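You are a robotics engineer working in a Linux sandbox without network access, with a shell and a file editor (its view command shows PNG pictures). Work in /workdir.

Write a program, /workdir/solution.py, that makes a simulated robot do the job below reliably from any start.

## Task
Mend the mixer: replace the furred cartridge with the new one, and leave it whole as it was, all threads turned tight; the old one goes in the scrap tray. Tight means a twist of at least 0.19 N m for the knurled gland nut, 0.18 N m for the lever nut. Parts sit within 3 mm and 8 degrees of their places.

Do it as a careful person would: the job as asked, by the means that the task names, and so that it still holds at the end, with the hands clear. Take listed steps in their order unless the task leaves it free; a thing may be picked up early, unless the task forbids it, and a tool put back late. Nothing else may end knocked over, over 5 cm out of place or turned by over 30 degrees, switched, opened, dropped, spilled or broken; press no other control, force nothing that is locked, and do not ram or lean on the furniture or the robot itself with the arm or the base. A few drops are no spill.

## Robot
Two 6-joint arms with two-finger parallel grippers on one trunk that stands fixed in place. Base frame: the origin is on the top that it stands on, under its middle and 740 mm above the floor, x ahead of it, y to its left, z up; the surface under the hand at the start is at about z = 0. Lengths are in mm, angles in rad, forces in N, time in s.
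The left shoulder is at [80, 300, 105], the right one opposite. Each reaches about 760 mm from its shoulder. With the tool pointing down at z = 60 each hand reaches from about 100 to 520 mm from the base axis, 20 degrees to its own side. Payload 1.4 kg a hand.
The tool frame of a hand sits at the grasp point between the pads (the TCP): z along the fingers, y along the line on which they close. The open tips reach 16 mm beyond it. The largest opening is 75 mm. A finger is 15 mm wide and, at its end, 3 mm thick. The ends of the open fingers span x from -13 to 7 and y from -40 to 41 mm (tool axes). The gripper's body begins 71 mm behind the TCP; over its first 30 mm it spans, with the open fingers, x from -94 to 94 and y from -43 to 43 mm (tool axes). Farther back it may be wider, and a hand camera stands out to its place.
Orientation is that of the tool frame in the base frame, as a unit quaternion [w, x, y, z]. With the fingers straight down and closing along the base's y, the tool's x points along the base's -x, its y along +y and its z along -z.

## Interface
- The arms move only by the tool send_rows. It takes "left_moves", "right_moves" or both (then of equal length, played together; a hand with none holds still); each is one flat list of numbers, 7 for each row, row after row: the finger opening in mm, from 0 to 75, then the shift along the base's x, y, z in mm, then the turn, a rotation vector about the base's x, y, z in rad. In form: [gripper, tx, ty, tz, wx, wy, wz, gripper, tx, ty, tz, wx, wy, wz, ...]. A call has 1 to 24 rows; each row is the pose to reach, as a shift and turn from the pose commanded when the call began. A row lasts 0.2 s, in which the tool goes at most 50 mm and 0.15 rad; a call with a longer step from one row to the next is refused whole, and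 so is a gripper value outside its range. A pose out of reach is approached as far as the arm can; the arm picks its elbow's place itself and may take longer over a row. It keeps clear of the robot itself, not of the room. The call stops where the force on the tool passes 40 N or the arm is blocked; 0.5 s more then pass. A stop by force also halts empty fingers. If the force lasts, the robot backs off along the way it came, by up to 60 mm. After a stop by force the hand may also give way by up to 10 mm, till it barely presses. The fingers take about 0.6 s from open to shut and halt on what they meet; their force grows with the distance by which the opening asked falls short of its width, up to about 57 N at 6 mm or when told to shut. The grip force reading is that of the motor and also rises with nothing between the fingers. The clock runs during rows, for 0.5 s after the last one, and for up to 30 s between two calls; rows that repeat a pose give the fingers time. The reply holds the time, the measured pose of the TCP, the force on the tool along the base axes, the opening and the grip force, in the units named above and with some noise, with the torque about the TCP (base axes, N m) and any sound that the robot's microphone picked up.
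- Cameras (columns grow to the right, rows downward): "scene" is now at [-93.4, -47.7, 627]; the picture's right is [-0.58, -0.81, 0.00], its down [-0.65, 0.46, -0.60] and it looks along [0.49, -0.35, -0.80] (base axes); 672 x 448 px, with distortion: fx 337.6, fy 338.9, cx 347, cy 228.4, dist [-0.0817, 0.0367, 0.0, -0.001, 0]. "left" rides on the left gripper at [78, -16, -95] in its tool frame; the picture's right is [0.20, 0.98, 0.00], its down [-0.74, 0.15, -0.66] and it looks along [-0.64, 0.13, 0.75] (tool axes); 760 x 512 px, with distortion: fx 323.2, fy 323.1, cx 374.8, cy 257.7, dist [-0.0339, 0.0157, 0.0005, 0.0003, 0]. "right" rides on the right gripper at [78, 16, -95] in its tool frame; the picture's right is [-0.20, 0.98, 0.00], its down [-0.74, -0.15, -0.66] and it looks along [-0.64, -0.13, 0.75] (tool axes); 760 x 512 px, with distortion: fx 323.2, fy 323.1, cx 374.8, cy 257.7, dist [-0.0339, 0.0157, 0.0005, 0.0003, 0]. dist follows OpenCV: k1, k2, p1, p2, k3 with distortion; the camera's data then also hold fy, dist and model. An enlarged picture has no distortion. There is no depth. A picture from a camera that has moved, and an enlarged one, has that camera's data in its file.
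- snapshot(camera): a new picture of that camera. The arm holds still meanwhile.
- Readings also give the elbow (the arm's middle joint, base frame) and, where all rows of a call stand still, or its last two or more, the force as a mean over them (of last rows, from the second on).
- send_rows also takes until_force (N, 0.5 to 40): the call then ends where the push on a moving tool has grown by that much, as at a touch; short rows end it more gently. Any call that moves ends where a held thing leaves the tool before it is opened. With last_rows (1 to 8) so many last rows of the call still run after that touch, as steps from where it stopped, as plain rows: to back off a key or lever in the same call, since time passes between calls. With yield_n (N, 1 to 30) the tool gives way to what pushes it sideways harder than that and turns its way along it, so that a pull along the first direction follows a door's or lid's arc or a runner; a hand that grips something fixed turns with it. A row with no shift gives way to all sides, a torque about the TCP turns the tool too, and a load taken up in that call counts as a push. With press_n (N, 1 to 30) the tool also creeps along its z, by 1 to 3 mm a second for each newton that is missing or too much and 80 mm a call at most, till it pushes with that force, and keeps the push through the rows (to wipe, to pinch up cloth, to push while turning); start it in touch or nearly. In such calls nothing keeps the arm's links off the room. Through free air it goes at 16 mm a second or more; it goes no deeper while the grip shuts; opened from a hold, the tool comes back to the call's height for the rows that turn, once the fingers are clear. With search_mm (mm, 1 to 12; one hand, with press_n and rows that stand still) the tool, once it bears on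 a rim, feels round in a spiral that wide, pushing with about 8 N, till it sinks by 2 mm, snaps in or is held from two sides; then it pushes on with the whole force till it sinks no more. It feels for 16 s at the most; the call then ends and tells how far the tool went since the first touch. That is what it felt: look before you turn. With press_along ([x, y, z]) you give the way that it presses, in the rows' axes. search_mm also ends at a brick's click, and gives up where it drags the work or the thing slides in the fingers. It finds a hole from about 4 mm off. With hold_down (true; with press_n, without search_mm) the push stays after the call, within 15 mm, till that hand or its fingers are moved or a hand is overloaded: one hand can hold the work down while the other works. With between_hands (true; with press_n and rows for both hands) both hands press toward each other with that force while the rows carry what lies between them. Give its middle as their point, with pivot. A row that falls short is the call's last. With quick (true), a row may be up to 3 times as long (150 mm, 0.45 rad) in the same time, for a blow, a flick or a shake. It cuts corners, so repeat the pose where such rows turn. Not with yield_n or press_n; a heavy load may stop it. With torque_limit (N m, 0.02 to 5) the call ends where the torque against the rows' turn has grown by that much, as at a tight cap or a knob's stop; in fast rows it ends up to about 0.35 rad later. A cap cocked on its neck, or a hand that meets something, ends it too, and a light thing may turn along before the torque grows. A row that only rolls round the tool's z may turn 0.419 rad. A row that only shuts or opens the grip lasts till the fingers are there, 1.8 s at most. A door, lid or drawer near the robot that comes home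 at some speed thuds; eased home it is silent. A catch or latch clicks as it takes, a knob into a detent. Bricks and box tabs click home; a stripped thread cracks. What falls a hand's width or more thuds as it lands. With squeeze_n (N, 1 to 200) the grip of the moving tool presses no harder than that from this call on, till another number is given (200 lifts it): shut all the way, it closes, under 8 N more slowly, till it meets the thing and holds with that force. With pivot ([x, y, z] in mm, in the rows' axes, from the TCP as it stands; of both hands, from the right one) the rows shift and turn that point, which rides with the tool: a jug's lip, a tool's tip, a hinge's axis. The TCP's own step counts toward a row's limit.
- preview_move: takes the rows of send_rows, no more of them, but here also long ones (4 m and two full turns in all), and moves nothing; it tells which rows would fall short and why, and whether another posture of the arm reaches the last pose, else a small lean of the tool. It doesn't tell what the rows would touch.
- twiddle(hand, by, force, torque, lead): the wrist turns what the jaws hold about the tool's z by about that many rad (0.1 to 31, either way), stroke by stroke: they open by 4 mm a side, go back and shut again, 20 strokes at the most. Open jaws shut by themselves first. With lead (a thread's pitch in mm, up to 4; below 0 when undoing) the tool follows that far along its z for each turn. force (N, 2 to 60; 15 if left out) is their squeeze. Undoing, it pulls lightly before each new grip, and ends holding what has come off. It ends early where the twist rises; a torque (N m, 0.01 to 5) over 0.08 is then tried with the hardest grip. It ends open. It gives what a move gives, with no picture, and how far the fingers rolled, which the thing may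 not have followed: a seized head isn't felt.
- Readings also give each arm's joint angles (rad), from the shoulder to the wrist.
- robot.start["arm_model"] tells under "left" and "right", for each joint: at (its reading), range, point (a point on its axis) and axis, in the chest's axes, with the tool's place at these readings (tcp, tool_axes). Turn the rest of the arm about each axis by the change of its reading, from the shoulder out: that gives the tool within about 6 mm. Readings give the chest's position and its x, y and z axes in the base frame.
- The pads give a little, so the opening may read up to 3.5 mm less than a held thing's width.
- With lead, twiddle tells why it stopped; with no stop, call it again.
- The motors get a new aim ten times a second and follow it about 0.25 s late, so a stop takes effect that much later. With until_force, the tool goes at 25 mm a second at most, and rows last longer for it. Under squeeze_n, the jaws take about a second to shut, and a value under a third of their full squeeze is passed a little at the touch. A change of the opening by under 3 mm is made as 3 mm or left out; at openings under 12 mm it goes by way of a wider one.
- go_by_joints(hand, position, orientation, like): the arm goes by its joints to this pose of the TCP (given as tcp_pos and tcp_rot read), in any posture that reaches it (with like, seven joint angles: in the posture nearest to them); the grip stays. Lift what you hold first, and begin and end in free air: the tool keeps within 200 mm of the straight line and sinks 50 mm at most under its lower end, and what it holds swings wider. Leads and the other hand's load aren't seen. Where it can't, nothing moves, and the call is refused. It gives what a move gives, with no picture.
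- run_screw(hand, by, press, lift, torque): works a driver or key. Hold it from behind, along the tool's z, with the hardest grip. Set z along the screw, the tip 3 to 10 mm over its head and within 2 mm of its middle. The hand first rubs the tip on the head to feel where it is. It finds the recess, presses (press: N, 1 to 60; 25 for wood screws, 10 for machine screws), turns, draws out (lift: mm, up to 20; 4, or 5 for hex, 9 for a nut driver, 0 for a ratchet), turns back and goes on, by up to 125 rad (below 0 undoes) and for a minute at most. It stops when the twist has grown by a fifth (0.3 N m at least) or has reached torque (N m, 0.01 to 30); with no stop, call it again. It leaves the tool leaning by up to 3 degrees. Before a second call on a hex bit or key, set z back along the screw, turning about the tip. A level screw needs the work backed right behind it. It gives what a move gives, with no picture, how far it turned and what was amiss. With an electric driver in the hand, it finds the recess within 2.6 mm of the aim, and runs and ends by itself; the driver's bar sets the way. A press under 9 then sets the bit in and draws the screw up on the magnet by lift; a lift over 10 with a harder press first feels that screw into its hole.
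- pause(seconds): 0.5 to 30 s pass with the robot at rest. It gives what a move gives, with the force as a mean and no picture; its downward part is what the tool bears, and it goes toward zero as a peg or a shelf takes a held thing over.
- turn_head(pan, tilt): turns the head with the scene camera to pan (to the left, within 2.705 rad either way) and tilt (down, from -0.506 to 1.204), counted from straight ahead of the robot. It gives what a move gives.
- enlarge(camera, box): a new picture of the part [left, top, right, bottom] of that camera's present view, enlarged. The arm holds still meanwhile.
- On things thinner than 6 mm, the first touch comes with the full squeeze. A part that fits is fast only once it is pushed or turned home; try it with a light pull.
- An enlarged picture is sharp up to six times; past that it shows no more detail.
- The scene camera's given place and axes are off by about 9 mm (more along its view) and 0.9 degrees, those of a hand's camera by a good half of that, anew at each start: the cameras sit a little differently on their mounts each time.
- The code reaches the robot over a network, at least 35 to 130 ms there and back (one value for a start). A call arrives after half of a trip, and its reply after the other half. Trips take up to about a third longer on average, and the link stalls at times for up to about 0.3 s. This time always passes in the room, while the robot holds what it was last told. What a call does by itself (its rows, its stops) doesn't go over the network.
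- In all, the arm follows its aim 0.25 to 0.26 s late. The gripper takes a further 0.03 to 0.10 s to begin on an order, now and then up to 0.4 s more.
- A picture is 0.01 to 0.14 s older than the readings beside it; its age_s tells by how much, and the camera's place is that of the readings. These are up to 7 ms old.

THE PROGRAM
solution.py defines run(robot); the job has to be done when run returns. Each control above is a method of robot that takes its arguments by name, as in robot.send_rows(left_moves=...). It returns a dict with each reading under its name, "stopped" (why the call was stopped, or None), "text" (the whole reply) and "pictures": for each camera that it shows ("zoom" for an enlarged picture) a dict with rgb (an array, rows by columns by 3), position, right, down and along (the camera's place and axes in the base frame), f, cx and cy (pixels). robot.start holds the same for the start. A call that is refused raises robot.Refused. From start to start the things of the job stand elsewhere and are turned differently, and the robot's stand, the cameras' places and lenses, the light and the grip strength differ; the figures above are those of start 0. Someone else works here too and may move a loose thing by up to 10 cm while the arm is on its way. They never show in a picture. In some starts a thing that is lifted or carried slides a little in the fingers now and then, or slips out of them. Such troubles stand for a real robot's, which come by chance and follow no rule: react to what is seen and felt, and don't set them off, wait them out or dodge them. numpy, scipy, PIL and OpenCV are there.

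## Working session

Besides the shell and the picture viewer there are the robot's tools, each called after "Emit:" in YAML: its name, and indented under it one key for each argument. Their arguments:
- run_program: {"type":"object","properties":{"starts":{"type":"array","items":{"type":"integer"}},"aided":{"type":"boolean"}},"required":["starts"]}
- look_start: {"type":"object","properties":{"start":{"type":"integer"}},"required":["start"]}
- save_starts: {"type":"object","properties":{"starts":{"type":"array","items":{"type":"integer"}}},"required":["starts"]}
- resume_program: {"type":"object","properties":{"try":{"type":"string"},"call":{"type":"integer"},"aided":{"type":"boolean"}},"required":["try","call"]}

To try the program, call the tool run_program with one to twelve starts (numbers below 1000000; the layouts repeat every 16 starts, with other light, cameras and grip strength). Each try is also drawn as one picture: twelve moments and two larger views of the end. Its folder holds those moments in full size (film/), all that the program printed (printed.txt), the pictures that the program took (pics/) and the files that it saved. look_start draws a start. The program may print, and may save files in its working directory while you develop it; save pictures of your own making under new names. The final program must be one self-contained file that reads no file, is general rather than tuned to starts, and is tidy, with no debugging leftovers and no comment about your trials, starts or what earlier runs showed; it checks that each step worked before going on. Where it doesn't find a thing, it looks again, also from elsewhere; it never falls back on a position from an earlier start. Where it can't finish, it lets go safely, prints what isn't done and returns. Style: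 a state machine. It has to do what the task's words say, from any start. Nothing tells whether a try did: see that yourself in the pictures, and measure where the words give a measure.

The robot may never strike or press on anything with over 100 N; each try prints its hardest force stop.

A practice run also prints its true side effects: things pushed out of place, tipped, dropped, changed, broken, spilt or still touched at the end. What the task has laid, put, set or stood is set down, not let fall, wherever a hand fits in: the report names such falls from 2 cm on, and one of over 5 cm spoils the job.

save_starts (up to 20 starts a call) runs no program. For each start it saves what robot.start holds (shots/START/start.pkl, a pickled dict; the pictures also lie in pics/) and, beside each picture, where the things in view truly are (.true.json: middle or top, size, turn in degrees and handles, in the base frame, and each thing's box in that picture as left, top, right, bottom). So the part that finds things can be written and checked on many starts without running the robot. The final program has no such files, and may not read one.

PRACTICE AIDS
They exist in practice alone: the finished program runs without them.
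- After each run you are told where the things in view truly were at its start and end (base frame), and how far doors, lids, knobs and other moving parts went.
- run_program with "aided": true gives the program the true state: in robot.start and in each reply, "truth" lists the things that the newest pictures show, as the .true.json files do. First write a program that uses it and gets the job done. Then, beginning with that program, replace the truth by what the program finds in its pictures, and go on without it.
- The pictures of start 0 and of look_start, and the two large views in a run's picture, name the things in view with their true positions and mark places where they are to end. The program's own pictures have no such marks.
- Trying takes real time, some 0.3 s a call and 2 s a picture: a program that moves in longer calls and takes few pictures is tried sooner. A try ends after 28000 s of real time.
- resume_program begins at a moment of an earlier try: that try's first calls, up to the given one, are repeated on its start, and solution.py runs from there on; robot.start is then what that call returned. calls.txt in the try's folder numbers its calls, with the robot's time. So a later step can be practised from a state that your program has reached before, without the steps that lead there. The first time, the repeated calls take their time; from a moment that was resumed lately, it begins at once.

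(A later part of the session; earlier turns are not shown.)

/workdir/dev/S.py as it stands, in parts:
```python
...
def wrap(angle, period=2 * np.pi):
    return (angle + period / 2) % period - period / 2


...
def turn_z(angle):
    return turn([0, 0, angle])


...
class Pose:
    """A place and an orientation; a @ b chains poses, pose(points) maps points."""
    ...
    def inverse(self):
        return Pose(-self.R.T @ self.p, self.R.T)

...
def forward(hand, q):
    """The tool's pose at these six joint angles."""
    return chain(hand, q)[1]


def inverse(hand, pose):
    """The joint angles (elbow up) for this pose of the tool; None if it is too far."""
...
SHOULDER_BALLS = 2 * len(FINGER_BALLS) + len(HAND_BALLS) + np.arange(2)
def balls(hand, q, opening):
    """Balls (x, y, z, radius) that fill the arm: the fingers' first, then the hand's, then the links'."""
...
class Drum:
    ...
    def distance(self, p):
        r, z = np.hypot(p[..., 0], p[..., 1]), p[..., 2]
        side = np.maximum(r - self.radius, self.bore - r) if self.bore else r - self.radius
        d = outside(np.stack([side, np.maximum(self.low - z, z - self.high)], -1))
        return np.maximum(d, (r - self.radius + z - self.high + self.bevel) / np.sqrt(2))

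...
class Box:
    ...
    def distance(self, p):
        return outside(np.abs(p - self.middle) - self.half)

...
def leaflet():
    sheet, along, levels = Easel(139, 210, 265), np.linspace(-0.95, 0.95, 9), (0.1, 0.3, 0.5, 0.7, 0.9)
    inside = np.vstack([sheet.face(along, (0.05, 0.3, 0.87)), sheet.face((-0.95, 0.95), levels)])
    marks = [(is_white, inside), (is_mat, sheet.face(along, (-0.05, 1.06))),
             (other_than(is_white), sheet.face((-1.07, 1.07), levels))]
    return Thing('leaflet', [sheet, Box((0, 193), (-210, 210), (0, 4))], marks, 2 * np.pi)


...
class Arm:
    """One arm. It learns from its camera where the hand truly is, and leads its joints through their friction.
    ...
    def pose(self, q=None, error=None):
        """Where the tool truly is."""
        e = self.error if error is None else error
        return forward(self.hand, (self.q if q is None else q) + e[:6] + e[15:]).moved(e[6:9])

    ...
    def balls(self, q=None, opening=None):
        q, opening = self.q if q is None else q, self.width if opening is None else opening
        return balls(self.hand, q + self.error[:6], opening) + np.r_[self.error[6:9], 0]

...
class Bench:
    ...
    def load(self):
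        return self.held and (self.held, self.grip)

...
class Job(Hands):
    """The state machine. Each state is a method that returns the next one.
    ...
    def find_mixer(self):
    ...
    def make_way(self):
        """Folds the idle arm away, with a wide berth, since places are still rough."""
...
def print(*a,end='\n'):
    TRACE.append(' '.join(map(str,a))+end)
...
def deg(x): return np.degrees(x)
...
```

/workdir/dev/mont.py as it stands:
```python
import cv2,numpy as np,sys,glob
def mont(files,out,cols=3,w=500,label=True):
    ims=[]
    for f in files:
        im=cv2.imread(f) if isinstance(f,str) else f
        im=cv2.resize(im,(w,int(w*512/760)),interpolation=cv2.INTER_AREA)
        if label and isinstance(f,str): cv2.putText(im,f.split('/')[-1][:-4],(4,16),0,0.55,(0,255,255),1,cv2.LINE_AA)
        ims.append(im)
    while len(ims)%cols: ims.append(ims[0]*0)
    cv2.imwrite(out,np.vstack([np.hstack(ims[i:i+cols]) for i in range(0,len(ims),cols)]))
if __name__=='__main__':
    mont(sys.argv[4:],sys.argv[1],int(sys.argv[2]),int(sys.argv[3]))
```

Emit:
run_program:
  starts: [200,201,202,203,205,206,208,209,210,212,214,215]

```text
start 200: the program ran to its end; ended at 1356 s after 897 calls; force stops 0; side effects: none; picture: runs/033_start200/film.png
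truly, at the start (base frame, mm): new cartridge middle [115.0, 2.0, 45.0], turned 21.0 degrees; chrome sleeve middle [198.0, 85.0, 69.0], turned -45.0 degrees; mixer lever middle [178.0, 65.0, 108.0], turned -45.0 degrees; lever nut middle [198.0, 85.0, 124.0], turned -45.0 degrees; scrap tray top [403.0, -148.0, 4.0], turned -45.0 degrees; leaflet middle [339.0, 332.0, 133.0], turned -33.0 degrees; scrap tray middle [403.0, -148.0, 13.0], turned -45.0 degrees; body wash bottle middle [456.0, -477.0, 52.0], turned -36.0 degrees
truly, at the end (base frame, mm): chrome sleeve middle [198.0, 86.0, 69.0], turned -44.0 degrees; mixer lever middle [177.0, 66.0, 108.0], turned -49.0 degrees; lever nut middle [198.0, 85.0, 124.0], turned -110.0 degrees; furred cartridge middle [400.0, -153.0, 49.0], turned -91.0 degrees; scrap tray top [403.0, -148.0, 4.0], turned -45.0 degrees; scrap tray middle [403.0, -148.0, 13.0], turned -45.0 degrees; leaflet middle [343.0, 352.0, 133.0], turned -32.0 degrees; body wash bottle middle [456.0, -477.0, 52.0], turned -36.0 degrees
start_thread: stopped in row 18 (right hand): the held thing left the tool; the commanded pose is now the measured one
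fetch: the red ring is not where it was
The mixer is mended.

start 201: the program ran to its end; ended at 1269 s after 830 calls; force stops 0; side effects: none; picture: runs/033_start201/film.png
truly, at the start (base frame, mm): new cartridge middle [189.0, -193.0, 45.0], turned -153.0 degrees; chrome sleeve middle [300.0, -130.0, 69.0], turned -90.0 degrees; mixer lever middle [272.0, -130.0, 108.0], turned -90.0 degrees; lever nut middle [300.0, -130.0, 124.0], turned -90.0 degrees; scrap tray top [412.0, -309.0, 4.0], turned 103.0 degrees; scrap tray middle [412.0, -309.0, 13.0], turned 103.0 degrees; leaflet middle [607.0, -98.0, 133.0], turned -87.0 degrees
truly, at the end (base frame, mm): chrome sleeve middle [301.0, -130.0, 69.0], turned -91.0 degrees; mixer lever middle [271.0, -129.0, 108.0], turned -94.0 degrees; lever nut middle [300.0, -130.0, 124.0], turned -174.0 degrees; furred cartridge middle [416.0, -312.0, 49.0], turned -127.0 degrees; scrap tray top [412.0, -309.0, 4.0], turned 103.0 degrees; scrap tray middle [412.0, -309.0, 13.0], turned 103.0 degrees; leaflet middle [607.0, -98.0, 133.0], turned -87.0 degrees
fetch: the gland nut is not where it was
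The mixer is mended.

start 202: the program ran to its end; ended at 1130 s after 770 calls; force stops 0; side effects: none; picture: runs/033_start202/film.png
truly, at the start (base frame, mm): new cartridge middle [290.0, -265.0, 45.0], turned 26.0 degrees; chrome sleeve middle [250.0, -130.0, 69.0], turned -90.0 degrees; mixer lever middle [222.0, -130.0, 108.0], turned -90.0 degrees; lever nut middle [250.0, -130.0, 124.0], turned -90.0 degrees; scrap tray middle [230.0, -440.0, 13.0], turned -90.0 degrees; leaflet middle [532.0, -68.0, 133.0], turned -98.0 degrees
truly, at the end (base frame, mm): chrome sleeve middle [250.0, -130.0, 69.0], turned -90.0 degrees; mixer lever middle [222.0, -129.0, 108.0], turned -94.0 degrees; lever nut middle [250.0, -130.0, 124.0], turned -157.0 degrees; furred cartridge middle [233.0, -448.0, 49.0], turned -168.0 degrees; scrap tray top [230.0, -440.0, 4.0], turned -90.0 degrees; scrap tray middle [230.0, -440.0, 13.0], turned -90.0 degrees; leaflet middle [532.0, -68.0, 133.0], turned -98.0 degrees
The mixer is mended.

start 203: the program ran to its end; ended at 1410 s after 967 calls; force stops 0; side effects: none; picture: runs/033_start203/film.png
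truly, at the start (base frame, mm): new cartridge middle [344.0, 11.0, 45.0], turned 168.0 degrees; chrome sleeve middle [198.0, 85.0, 69.0], turned -45.0 degrees; mixer lever middle [178.0, 65.0, 108.0], turned -45.0 degrees; lever nut middle [198.0, 85.0, 124.0], turned -45.0 degrees; scrap tray top [403.0, -148.0, 4.0], turned -45.0 degrees; leaflet middle [391.0, 330.0, 133.0], turned -46.0 degrees; scrap tray middle [403.0, -148.0, 13.0], turned -45.0 degrees; body wash bottle middle [456.0, -477.0, 52.0], turned -36.0 degrees
truly, at the end (base frame, mm): new cartridge middle [198.0, 84.0, 78.0], turned 132.0 degrees; chrome sleeve middle [198.0, 85.0, 69.0], turned -45.0 degrees; mixer lever middle [177.0, 65.0, 108.0], turned -48.0 degrees; lever nut middle [198.0, 85.0, 124.0], turned -108.0 degrees; furred cartridge middle [403.0, -155.0, 49.0], turned -91.0 degrees; scrap tray top [403.0, -148.0, 4.0], turned -45.0 degrees; scrap tray middle [403.0, -148.0, 13.0], turned -45.0 degrees; leaflet middle [391.0, 330.0, 133.0], turned -46.0 degrees; body wash bottle middle [456.0, -477.0, 52.0], turned -36.0 degrees
The mixer is mended.

start 205: the program ran to its end; ended at 1080 s after 766 calls; force stops 0; side effects: none; picture: runs/033_start205/film.png
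truly, at the start (base frame, mm): new cartridge middle [334.0, -344.0, 45.0], turned -130.0 degrees; chrome sleeve middle [300.0, -180.0, 69.0], turned -90.0 degrees; mixer lever middle [272.0, -180.0, 108.0], turned -90.0 degrees; lever nut middle [300.0, -180.0, 124.0], turned -90.0 degrees; leaflet middle [547.0, -270.0, 133.0], turned -103.0 degrees; scrap tray middle [280.0, -490.0, 13.0], turned -90.0 degrees
truly, at the end (base frame, mm): chrome sleeve middle [300.0, -180.0, 69.0], turned -96.0 degrees; mixer lever middle [271.0, -179.0, 108.0], turned -93.0 degrees; lever nut middle [300.0, -180.0, 124.0], turned -164.0 degrees; furred cartridge middle [279.0, -496.0, 49.0], turned -156.0 degrees; scrap tray top [280.0, -490.0, 4.0], turned -90.0 degrees; scrap tray middle [280.0, -490.0, 13.0], turned -90.0 degrees; leaflet middle [547.0, -270.0, 133.0], turned -103.0 degrees
The mixer is mended.

start 206: the program ran to its end; ended at 1252 s after 867 calls; force stops 0; side effects: none; picture: runs/033_start206/film.png
truly, at the start (base frame, mm): new cartridge middle [266.0, 145.0, 45.0], turned -172.0 degrees; chrome sleeve middle [198.0, 85.0, 69.0], turned -45.0 degrees; mixer lever middle [178.0, 65.0, 108.0], turned -45.0 degrees; lever nut middle [198.0, 85.0, 124.0], turned -45.0 degrees; scrap tray top [347.0, -21.0, 4.0], turned -41.0 degrees; leaflet middle [355.0, 329.0, 133.0], turned -47.0 degrees; body wash bottle middle [456.0, -477.0, 52.0], turned -36.0 degrees; scrap tray middle [347.0, -21.0, 13.0], turned -41.0 degrees
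truly, at the end (base frame, mm): chrome sleeve middle [198.0, 85.0, 69.0], turned -44.0 degrees; mixer lever middle [177.0, 66.0, 108.0], turned -49.0 degrees; lever nut middle [198.0, 85.0, 124.0], turned -108.0 degrees; furred cartridge middle [350.0, -50.0, 49.0], turned -74.0 degrees; scrap tray top [347.0, -21.0, 4.0], turned -41.0 degrees; leaflet middle [355.0, 329.0, 133.0], turned -47.0 degrees; scrap tray middle [347.0, -21.0, 13.0], turned -41.0 degrees; body wash bottle middle [456.0, -477.0, 52.0], turned -36.0 degrees
The mixer is mended.

start 208: the program ran to its end; ended at 1117 s after 763 calls; force stops 0; side effects: none; picture: runs/033_start208/film.png
truly, at the start (base frame, mm): new cartridge middle [136.0, -95.0, 45.0], turned -165.0 degrees; chrome sleeve middle [250.0, -80.0, 69.0], turned -90.0 degrees; mixer lever middle [222.0, -80.0, 108.0], turned -90.0 degrees; lever nut middle [250.0, -80.0, 124.0], turned -90.0 degrees; scrap tray top [318.0, -307.0, 4.0], turned 112.0 degrees; scrap tray middle [318.0, -307.0, 13.0], turned 112.0 degrees; leaflet middle [544.0, -32.0, 133.0], turned -84.0 degrees
truly, at the end (base frame, mm): chrome sleeve middle [250.0, -81.0, 69.0], turned -92.0 degrees; mixer lever middle [221.0, -79.0, 108.0], turned -94.0 degrees; lever nut middle [250.0, -80.0, 124.0], turned -146.0 degrees; furred cartridge middle [323.0, -315.0, 49.0], turned -143.0 degrees; scrap tray top [318.0, -307.0, 4.0], turned 112.0 degrees; scrap tray middle [318.0, -307.0, 13.0], turned 112.0 degrees; leaflet middle [544.0, -32.0, 133.0], turned -84.0 degrees
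The mixer is mended.

start 209: the program ran to its end; ended at 1149 s after 798 calls; force stops 0; side effects: none; picture: runs/033_start209/film.png
truly, at the start (base frame, mm): new cartridge middle [270.0, -25.0, 45.0], turned 147.0 degrees; chrome sleeve middle [350.0, 120.0, 69.0], turned -90.0 degrees; mixer lever middle [322.0, 120.0, 108.0], turned -90.0 degrees; lever nut middle [350.0, 120.0, 124.0], turned -90.0 degrees; scrap tray top [330.0, -190.0, 4.0], turned -90.0 degrees; scrap tray middle [330.0, -190.0, 13.0], turned -90.0 degrees; leaflet middle [647.0, 132.0, 133.0], turned -84.0 degrees; body wash bottle middle [135.0, -460.0, 52.0], turned -81.0 degrees
truly, at the end (base frame, mm): chrome sleeve middle [351.0, 120.0, 69.0], turned -90.0 degrees; mixer lever middle [321.0, 121.0, 108.0], turned -94.0 degrees; lever nut middle [350.0, 120.0, 124.0], turned -168.0 degrees; furred cartridge middle [322.0, -186.0, 49.0], turned -156.0 degrees; scrap tray top [330.0, -190.0, 4.0], turned -90.0 degrees; scrap tray middle [330.0, -190.0, 13.0], turned -90.0 degrees; leaflet middle [647.0, 132.0, 133.0], turned -84.0 degrees
The mixer is mended.

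start 210: the simulator could not run this start; take another

start 212: the program ran to its end; ended at 1143 s after 797 calls; force stops 0; side effects: none; picture: runs/033_start212/film.png
truly, at the start (base frame, mm): new cartridge middle [358.0, -217.0, 45.0], turned 134.0 degrees; chrome sleeve middle [250.0, -180.0, 69.0], turned -90.0 degrees; mixer lever middle [222.0, -180.0, 108.0], turned -90.0 degrees; lever nut middle [250.0, -180.0, 124.0], turned -90.0 degrees; leaflet middle [546.0, -182.0, 133.0], turned -93.0 degrees; scrap tray middle [230.0, -490.0, 13.0], turned -90.0 degrees
truly, at the end (base frame, mm): chrome sleeve middle [251.0, -180.0, 69.0], turned -91.0 degrees; mixer lever middle [221.0, -179.0, 108.0], turned -94.0 degrees; lever nut middle [250.0, -180.0, 124.0], turned -144.0 degrees; furred cartridge middle [232.0, -493.0, 49.0], turned -168.0 degrees; scrap tray top [230.0, -490.0, 4.0], turned -90.0 degrees; scrap tray middle [230.0, -490.0, 13.0], turned -90.0 degrees; leaflet middle [546.0, -182.0, 133.0], turned -93.0 degrees
fetch: the white ring is not where it was
start_thread: stopped in row 14 (right hand): the held thing left the tool; the commanded pose is now the measured one
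The mixer is mended.

start 214: the program ran to its end; ended at 1319 s after 914 calls; force stops 0; side effects: none; picture: runs/033_start214/film.png
truly, at the start (base frame, mm): new cartridge middle [236.0, 4.0, 45.0], turned 140.0 degrees; chrome sleeve middle [350.0, 120.0, 69.0], turned -90.0 degrees; mixer lever middle [322.0, 120.0, 108.0], turned -90.0 degrees; lever nut middle [350.0, 120.0, 124.0], turned -90.0 degrees; scrap tray top [330.0, -190.0, 4.0], turned -90.0 degrees; scrap tray middle [330.0, -190.0, 13.0], turned -90.0 degrees; body wash bottle middle [135.0, -460.0, 52.0], turned -81.0 degrees; leaflet middle [606.0, 35.0, 133.0], turned -78.0 degrees
truly, at the end (base frame, mm): chrome sleeve middle [350.0, 119.0, 69.0], turned -90.0 degrees; mixer lever middle [321.0, 121.0, 108.0], turned -94.0 degrees; lever nut middle [350.0, 120.0, 124.0], turned -141.0 degrees; furred cartridge middle [323.0, -186.0, 49.0], turned 162.0 degrees; scrap tray top [330.0, -190.0, 4.0], turned -90.0 degrees; scrap tray middle [330.0, -190.0, 13.0], turned -90.0 degrees; body wash bottle middle [135.0, -460.0, 52.0], turned -81.0 degrees; leaflet middle [606.0, 35.0, 133.0], turned -78.0 degrees
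scrap: the scrap tray is not where it was
scrap: the scrap tray is not where it was
The mixer is mended.

start 215: the program ran to its end; ended at 1228 s after 841 calls; force stops 0; side effects: none; picture: runs/033_start215/film.png
truly, at the start (base frame, mm): new cartridge middle [347.0, -49.0, 45.0], turned 117.0 degrees; chrome sleeve middle [350.0, 120.0, 69.0], turned -90.0 degrees; mixer lever middle [322.0, 120.0, 108.0], turned -90.0 degrees; lever nut middle [350.0, 120.0, 124.0], turned -90.0 degrees; scrap tray top [330.0, -190.0, 4.0], turned -90.0 degrees; scrap tray middle [330.0, -190.0, 13.0], turned -90.0 degrees; body wash bottle middle [135.0, -460.0, 52.0], turned -81.0 degrees; leaflet middle [606.0, -11.0, 133.0], turned -100.0 degrees
truly, at the end (base frame, mm): chrome sleeve middle [350.0, 120.0, 69.0], turned -89.0 degrees; mixer lever middle [321.0, 121.0, 108.0], turned -94.0 degrees; lever nut middle [350.0, 120.0, 124.0], turned -155.0 degrees; furred cartridge middle [315.0, -180.0, 49.0], turned -131.0 degrees; scrap tray top [330.0, -190.0, 4.0], turned -90.0 degrees; scrap tray middle [330.0, -190.0, 13.0], turned -90.0 degrees
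fetch: the lever is not where it was
The mixer is mended.
```

View /workdir/runs/033_start200/film.png

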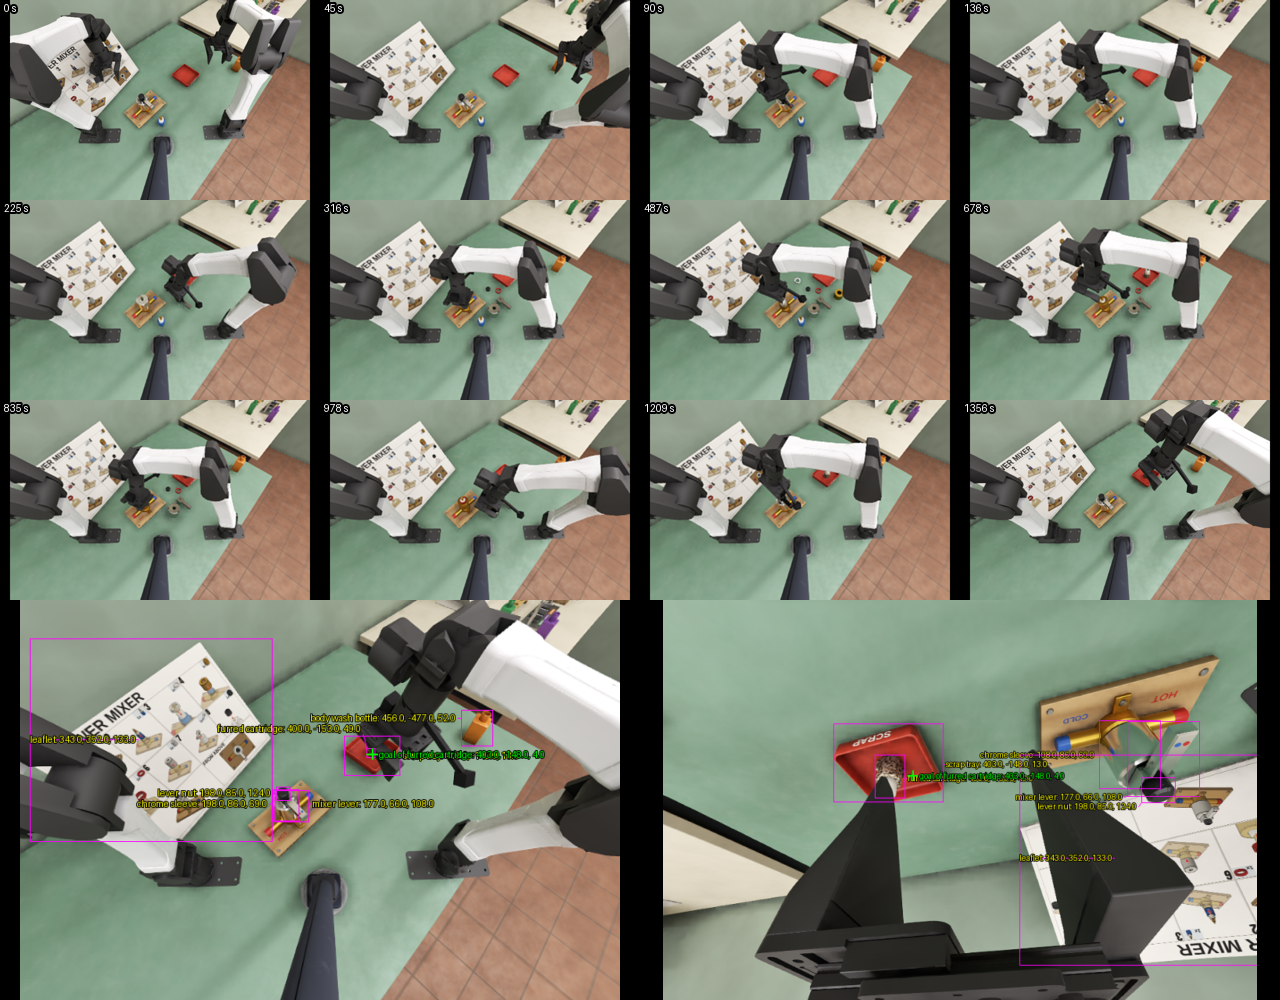

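```bash
cd /workdir; ls runs/033_start200 runs/033_start200/film; ls runs/033_start200/pics | wc -l; ls runs/033_start200/pics | head -30; head -30 runs/033_start200/calls.txt | cut -c1-200; cat dev/t17.py; df -h /workdir | tail -1
```

```text
runs/033_start200:
calls.txt
film
film.png
pics
printed.txt
solution.py

runs/033_start200/film:
00_0s.png
01_45s.png
02_90s.png
03_136s.png
04_225s.png
05_316s.png
06_487s.png
07_678s.png
08_835s.png
09_978s.png
10_1209s.png
11_1356s.png
342
000_left.json
000_left.png
000_right.json
000_right.png
000_scene.json
000_scene.png
001_scene.json
001_scene.png
002_zoom.json
002_zoom.png
008_right.json
008_right.png
009_right.json
009_right.png
011_right.json
011_right.png
014_right.json
014_right.png
017_right.json
017_right.png
019_right.json
019_right.png
022_right.json
022_right.png
023_scene.json
023_scene.png
026_right.json
026_right.png
028_right.json
028_right.png
1 0.1 s snapshot
2 0.3 s enlarge
3 17.9 s send_rows
4 21.6 s send_rows
5 25.5 s send_rows
6 25.6 s snapshot
7 25.8 s snapshot
8 30.4 s send_rows
9 30.5 s snapshot
10 33.8 s send_rows
11 33.9 s snapshot
12 37.3 s send_rows
13 37.4 s snapshot
14 41.6 s send_rows
15 41.7 s snapshot
16 44.8 s send_rows
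17 44.9 s snapshot
18 45.1 s snapshot
19 50.3 s send_rows
20 50.5 s snapshot
21 52.2 s send_rows
22 52.3 s snapshot
23 53.6 s send_rows
24 54.8 s send_rows
25 56.0 s send_rows
26 57.3 s send_rows
27 58.5 s send_rows
28 59.9 s send_rows
29 60.9 s send_rows
30 64.2 s send_rows
import sys; sys.path.insert(0,'dev')
from S import *
import builtins; print=builtins.print
run=sys.argv[1]; hand=sys.argv[2]
log=pickle.load(open('runs/%s/log.pkl'%run,'rb')); L=leaflet(); last=None
for n,name,kw,d,st in log:
    t=d.get('truth')
    if t:
        for x in (t['things'] if isinstance(t,dict) else t):
            if x['name']=='leaflet' and 'centre' in x:
                if last!=x['centre']: print(n,'leaflet',x['centre'],x['yaw'],x.get('size')); last=x['centre']
                L.pose=Pose(x['centre'][:2]+[0],turn_z(np.radians(x['yaw']+90)))@Pose([-96.5,0,0])
    if L.pose and hand+'_joint angles' in d:
        q=np.array(d[hand+'_joint angles'])[[0,1,3,4,5,6]]; b=balls(hand,q,d[hand+'_gripper_width']); g=L.distance(b[:,:3])-b[:,3]
        if g.min()<float(sys.argv[3]): print(n,name,st[2:5],'gap %.0f ball %d'%(g.min(),g.argmin()),b[g.argmin()], 'leant' in d['text'])
/dev/vda        252G   11G   71G  13% /
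```

```bash
cd /workdir && python3 dev/mont.py /tmp/m.png 2 800 runs/033_start200/pics/000_scene.png runs/033_start200/pics/023_scene.png runs/033_start200/pics/000_left.png runs/033_start200/film/00_0s.png runs/033_start200/film/01_45s.png runs/033_start200/film/11_1356s.png
```

```text
(no output)
```

View /tmp/m.png

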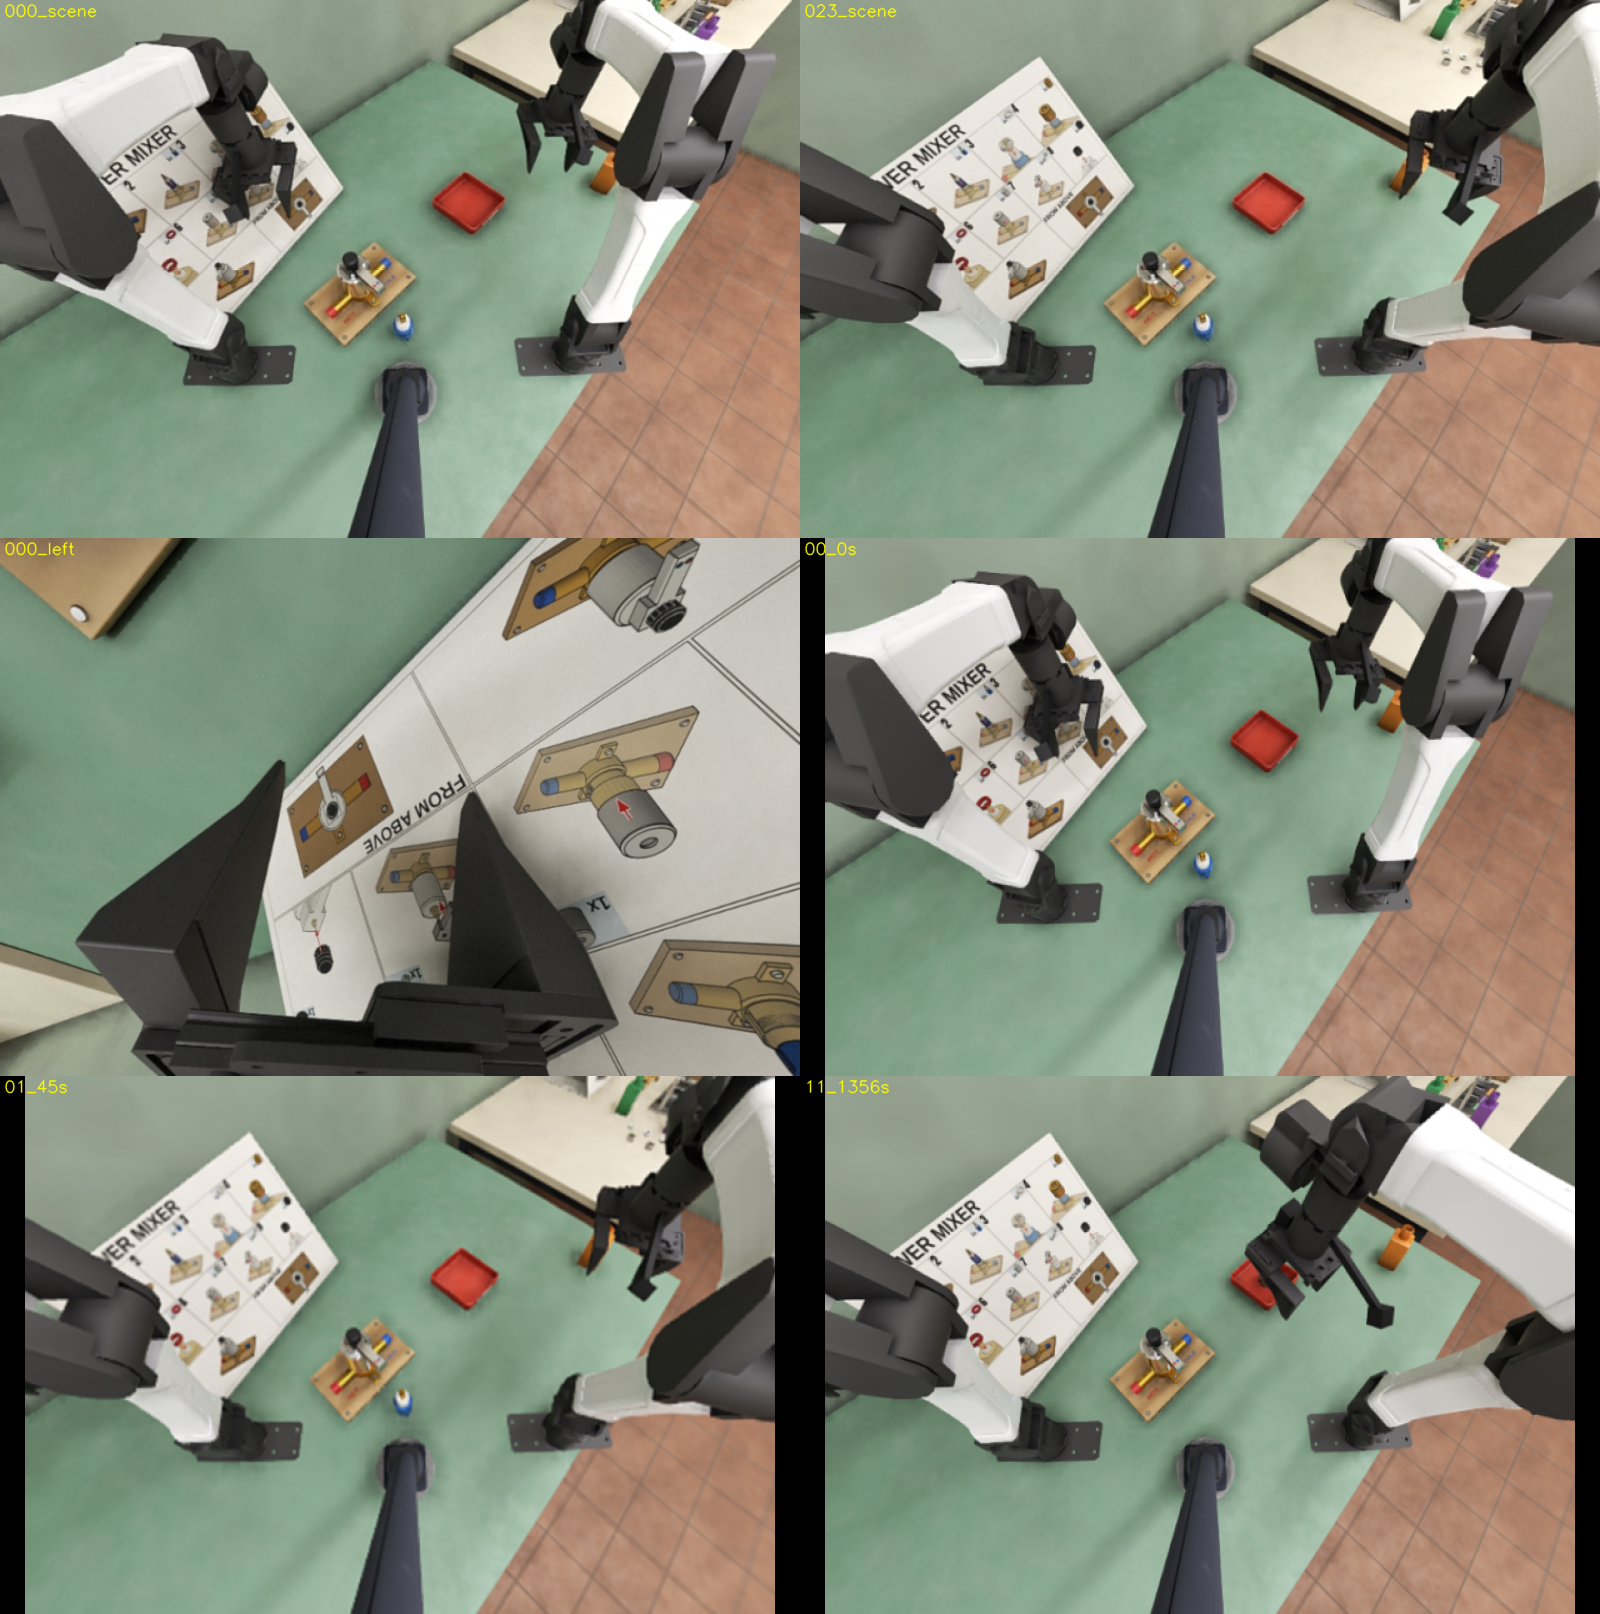

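Emit:
save_starts:
  starts: [200,203,206,214]

```text
shots/200: start.pkl, pics/000_scene.true.json, pics/000_right.true.json, pics/000_left.true.json
shots/203: start.pkl, pics/000_scene.true.json, pics/000_right.true.json, pics/000_left.true.json
shots/206: start.pkl, pics/000_scene.true.json, pics/000_right.true.json, pics/000_left.true.json
shots/214: start.pkl, pics/000_scene.true.json, pics/000_right.true.json, pics/000_left.true.json
```

```bash
cd /workdir && cat > dev/t20.py <<'EOF'
import sys; sys.path.insert(0,'dev')
import S
from S import *
import json,builtins,time
from builtins import print
def go(i,verbose=True):
    st=pickle.load(open('shots/%d/start.pkl'%i,'rb')); tr={}
    for c in ('left','right','scene'): tr.update({t['name']:t for t in json.load(open('shots/%d/pics/000_%s.true.json'%(i,c)))['things'] if 'centre' in t})
    class R:
        start=st; Refused=KeyError
        def snapshot(s,camera): return {'pictures':{camera:st['pictures'][camera]}}
        def enlarge(s,camera,box): return {'pictures':{'zoom':st['pictures'][camera]}}
    j=Job(R()); paths=[]
    def follow(a,path,*x,**k): paths.append((a,[a.q,*path])); a.q=path[-1]
    Arm.follow=follow
    j.find_mixer(); t0=time.time(); j.make_way(); dt=time.time()-t0
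    t=tr['leaflet']; L=leaflet(); L.pose=Pose(t['centre'][:2]+[0],turn_z(np.radians(t['yaw']+90)))@Pose([-96.5,0,0])
    print(i,'true',L.pose.p,deg(L.pose.yaw).round(),'found',j.leaflet.pose and (L.pose.inverse()(j.leaflet.pose.p),deg(wrap(j.leaflet.pose.yaw-L.pose.yaw)).round(1)),'plan %.1fs'%dt)
    for a,path in paths:
        for p,q in zip(path,path[1:]):
            o=[]
            for s in np.linspace(0,1,11):
                b=balls(a.hand,p+(q-p)*s,75); b=np.delete(b,SHOULDER_BALLS,0); g=L.distance(b[:,:3])-b[:,3]; o.append('%d/%d'%(g.min(),g.argmin()))
            if verbose: print('  ',a.hand,q,forward(a.hand,q).p.round(),' '.join(o))
    return j,L
if __name__=='__main__':
    for i in sys.argv[1:]: go(int(i))
EOF
python3 dev/t20.py 200 203 206 214 2 5 8 11 14; ls shots | tr '\n' ' '
```

```text
200 true [286.44 251.07   0.  ] 57.0 found (array([17.01, -2.71,  0.  ]), np.float64(0.2)) plan 12.2s
   left [-0.5  -0.34  1.65  1.5   1.5  -0.19] [228. 390. 233.] 7/7 0/7 -6/7 -10/7 -13/7 -15/7 -15/7 -13/3 -11/3 -8/3 -3/3
   left [-0.85 -0.56  1.75  1.34  1.68 -0.4 ] [158. 465. 257.] -3/3 -4/0 -6/0 -8/0 -9/0 -9/0 -6/1 0/3 8/3 15/8 15/8
   left [-1.6  -0.27  1.57  1.49  1.57  0.  ] [ 54. 510. 242.] 15/8 11/8 8/8 8/9 9/11 14/13 20/15 31/15 46/15 58/14 72/14
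   left [-1.6  -0.23  1.65  1.46  1.57 -0.  ] [ 54. 512. 213.] 72/14 71/14 71/14 70/14 70/14 70/14 69/14 69/14 69/14 68/14 68/14
203 true [321.58 262.97   0.  ] 44.0 found (array([ 0.96, -7.01,  0.  ]), np.float64(0.2)) plan 0.2s
   left [ 0.17 -0.25  1.31  1.49  1.52  0.17] [291. 245. 311.] 31/7 40/7 49/7 59/7 69/7 80/3 90/3 101/3 111/0 122/0 133/0
   left [-1.2  -0.27  1.57  1.49  1.57 -0.  ] [136. 496. 242.] 133/0 110/0 90/0 75/0 64/0 57/0 55/0 54/8 51/11 56/11 76/13
   left [-1.2  -0.23  1.65  1.46  1.57  0.  ] [137. 497. 213.] 76/13 74/13 73/13 71/13 70/13 68/13 67/13 65/13 64/13 63/13 62/13
206 true [284.42 263.19   0.  ] 43.0 found (array([ 13.49, -17.44,   0.  ]), np.float64(-0.2)) plan 0.2s
   left [ 0.02 -0.24  1.45  1.43  1.57 -0.  ] [304. 296. 271.] 12/0 15/0 19/0 24/0 28/0 32/0 37/0 41/0 46/0 50/0 55/0
   left [-1.2  -0.37  1.51  1.46  1.57  0.  ] [135. 494. 281.] 55/0 44/0 36/0 32/0 31/0 33/0 38/0 41/8 43/8 49/8 63/8
   left [-1.2  -0.23  1.65  1.46  1.57  0.  ] [137. 497. 213.] 63/8 59/8 56/8 52/8 49/8 46/8 44/9 41/9 37/13 34/13 31/13
214 true [511.61  14.94   0.  ] 12.0 found (array([3.72, 7.02, 0.  ]), np.float64(-1.4)) plan 0.0s
   right [ 0.   -0.23  1.65  1.46  1.57  0.  ] [ 272. -300.  213.] 167/7 185/7 202/7 220/7 237/7 254/7 272/7 289/7 305/7 322/7 338/7
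2 true [240.95 273.65   0.  ] 35.0 found (array([ 3.79, 11.86,  0.  ]), np.float64(-0.1)) plan 0.6s
   left [0.   0.42 0.99 1.21 1.56 0.01] [500. 297. 215.] -28/23 -26/23 -25/23 -24/23 -23/23 -21/23 -20/23 -18/23 -17/23 -15/23 -14/23
   left [-1.69  0.11  1.06  1.38  1.47  0.43] [ 53. 653. 296.] -14/23 -27/23 -14/23 -8/23 -9/23 -14/23 -7/23 14/23 49/23 86/23 123/23
   left [-1.4  -0.23  1.65  1.46  1.57 -0.  ] [ 96. 509. 213.] 123/23 117/23 113/23 111/23 111/23 107/12 94/12 83/12 75/12 66/8 60/8
5 true [254.97 299.08   0.  ] 50.0 found (array([ 7.02, -1.4 ,  0.  ]), np.float64(-1.8)) plan 1.0s
   left [ 0.1  -0.23  1.82  1.37  1.59  0.08] [266. 279. 173.] 16/7 18/7 21/7 24/7 27/7 29/7 32/7 35/7 39/7 42/7 45/3
   left [-0.46 -0.37  1.57  1.45  1.47 -0.12] [250. 381. 262.] 45/3 41/3 38/3 35/3 33/3 32/3 32/3 32/0 32/0 33/0 35/0
   left [-1.6  -0.37  1.51  1.46  1.57 -0.  ] [ 54. 508. 281.] 35/0 31/0 29/0 30/0 34/0 36/8 36/8 40/8 46/8 61/8 83/8
   left [-1.6  -0.23  1.65  1.46  1.57 -0.  ] [ 54. 512. 213.] 83/8 80/8 77/8 75/8 72/8 70/8 68/8 65/8 63/8 61/8 59/13
8 true [286.44 251.07   0.  ] 57.0 found (array([-3.72, -0.51,  0.  ]), np.float64(0.8)) plan 19.6s
   left [ 0.04 -0.17  1.18  1.31  1.6   0.48] [361. 272. 353.] 7/7 11/7 16/7 22/7 27/3 33/3 39/3 46/0 54/0 62/0 72/0
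   left [-1.6  -0.43  1.39  1.44  1.57 -0.  ] [ 54. 506. 330.] 72/0 42/0 20/0 19/1 18/2 18/2 22/10 20/9 31/9 64/10 95/12
   left [-1.6  -0.23  1.65  1.46  1.57 -0.  ] [ 54. 512. 213.] 95/12 90/12 86/12 82/12 80/12 77/12 75/14 73/14 71/14 69/14 68/14
11 true [321.58 262.97   0.  ] 44.0 found (array([  0.55, -17.29,   0.  ]), np.float64(-0.5)) plan 0.2s
   left [ 0.17 -0.25  1.3   1.49  1.52  0.17] [292. 245. 311.] 31/7 40/7 49/7 58/7 69/7 80/3 90/3 100/3 111/0 122/0 133/0
   left [-1.   -0.27  1.57  1.49  1.57  0.  ] [174. 477. 242.] 133/0 113/0 95/0 80/0 69/0 60/0 56/0 54/0 54/11 51/11 51/11
   left [-1.   -0.23  1.65  1.46  1.57  0.  ] [174. 478. 213.] 51/11 49/11 47/11 45/11 44/11 42/11 40/11 39/11 37/11 35/11 33/15
14 true [285.42 263.19   0.  ] 43.0 found (array([0.24, 4.66, 0.  ]), np.float64(-0.3)) plan 0.4s
   left [ 0.02 -0.26  1.38  1.42  1.56  0.02] [306. 294. 298.] 12/0 17/0 22/0 27/0 32/0 38/0 43/0 49/0 55/0 62/0 68/0
   left [-1.4  -0.43  1.39  1.44  1.57  0.  ] [ 95. 503. 330.] 68/0 55/0 47/0 44/0 45/0 51/0 55/8 60/8 69/8 89/8 116/8
   left [-1.4  -0.23  1.65  1.46  1.57 -0.  ] [ 96. 509. 213.] 116/8 110/8 105/8 101/8 97/8 93/8 89/8 85/13 81/13 77/13 74/13
0 1 10 11 12 13 14 15 2 200 203 206 214 3 4 5 6 7 8 9 
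```

```bash
cd /workdir && python3 dev/mont.py /tmp/m.png 2 760 shots/2/pics/000_scene.png shots/2/pics/000_left.png shots/5/pics/000_scene.png shots/5/pics/000_left.png; python3 - <<'EOF'
import sys; sys.path.insert(0,'dev')
from t20 import *
for i in (2,5,8,14):
    st=pickle.load(open('shots/%d/start.pkl'%i,'rb'))
    j,L=go(i,False)
    q=np.array(st['left_joint angles'])[[0,1,3,4,5,6]]; b=balls('left',q,75); g=L.distance(b[:,:3])-b[:,3]
    print(st['left_tcp_pos'],st['right_tcp_pos'])
    for k in np.argsort(g)[:6]: print('  ',k,L.pose.inverse()(b[k,:3]).round(),b[k,3],g[k].round())
print([t for t in json.load(open('shots/2/pics/000_scene.true.json'))['things'] if t['name']=='leaflet'])
EOF
```

```text
2 true [240.95 273.65   0.  ] 35.0 found (array([ 3.79, 11.86,  0.  ]), np.float64(-0.1)) plan 0.6s
[500.0, 296.4, 185.1] [398.1, -293.4, 133.8]
   23 [121. -75. 233.] 30.0 -29.0
   22 [153. -88. 261.] 26.0 -12.0
   36 [175. -92. 383.] 50.0 -7.0
   37 [ 190. -103.  351.] 50.0 1.0
   21 [ 193. -104.  346.] 45.0 9.0
   35 [160. -81. 415.] 46.0 9.0
5 true [254.97 299.08   0.  ] 50.0 found (array([ 7.02, -1.4 ,  0.  ]), np.float64(-1.8)) plan 0.9s
[298.5, 243.2, 126.8] [398.3, -293.6, 124.9]
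   7 [ 56. -82. 198.] 26.0 16.0
   5 [ 46. -63. 168.] 16.0 22.0
   3 [ 33. -61. 142.] 12.0 25.0
   19 [  51. -109.  212.] 26.0 27.0
   1 [ 21. -49. 126.] 9.0 31.0
   17 [ 33. -87. 226.] 42.0 34.0
8 true [286.44 251.07   0.  ] 57.0 found (array([-3.72, -0.51,  0.  ]), np.float64(0.8)) plan 18.3s
[299.1, 243.1, 131.3] [397.4, -293.6, 126.0]
   7 [ 69. -36. 202.] 26.0 7.0
   5 [ 60. -16. 172.] 16.0 11.0
   3 [ 48. -12. 147.] 12.0 14.0
   1 [ 38.   1. 131.] 9.0 18.0
   0 [ 33.   7. 120.] 6.0 21.0
   19 [ 60. -62. 217.] 26.0 22.0
14 true [285.42 263.19   0.  ] 43.0 found (array([0.24, 4.66, 0.  ]), np.float64(-0.3)) plan 0.3s
[306.7, 294.2, 179.0] [398.4, -294.0, 124.8]
   0 [ 68.  33. 169.] 6.0 13.0
   1 [ 70.  33. 182.] 9.0 14.0
   3 [ 75.  30. 204.] 12.0 16.0
   5 [ 78.  38. 232.] 16.0 22.0
   2 [ 62.  43. 194.] 11.0 24.0
   7 [ 78.  33. 268.] 26.0 29.0
[{'name': 'leaflet', 'centre': [320.0, 329.0, 133.0], 'size': [420.0, 193.0, 265.0], 'yaw': -55.0, 'tilt': 0, 'foot_top_z': [0.0, 265.0], 'box': [3, 167, 290, 379]}]
```

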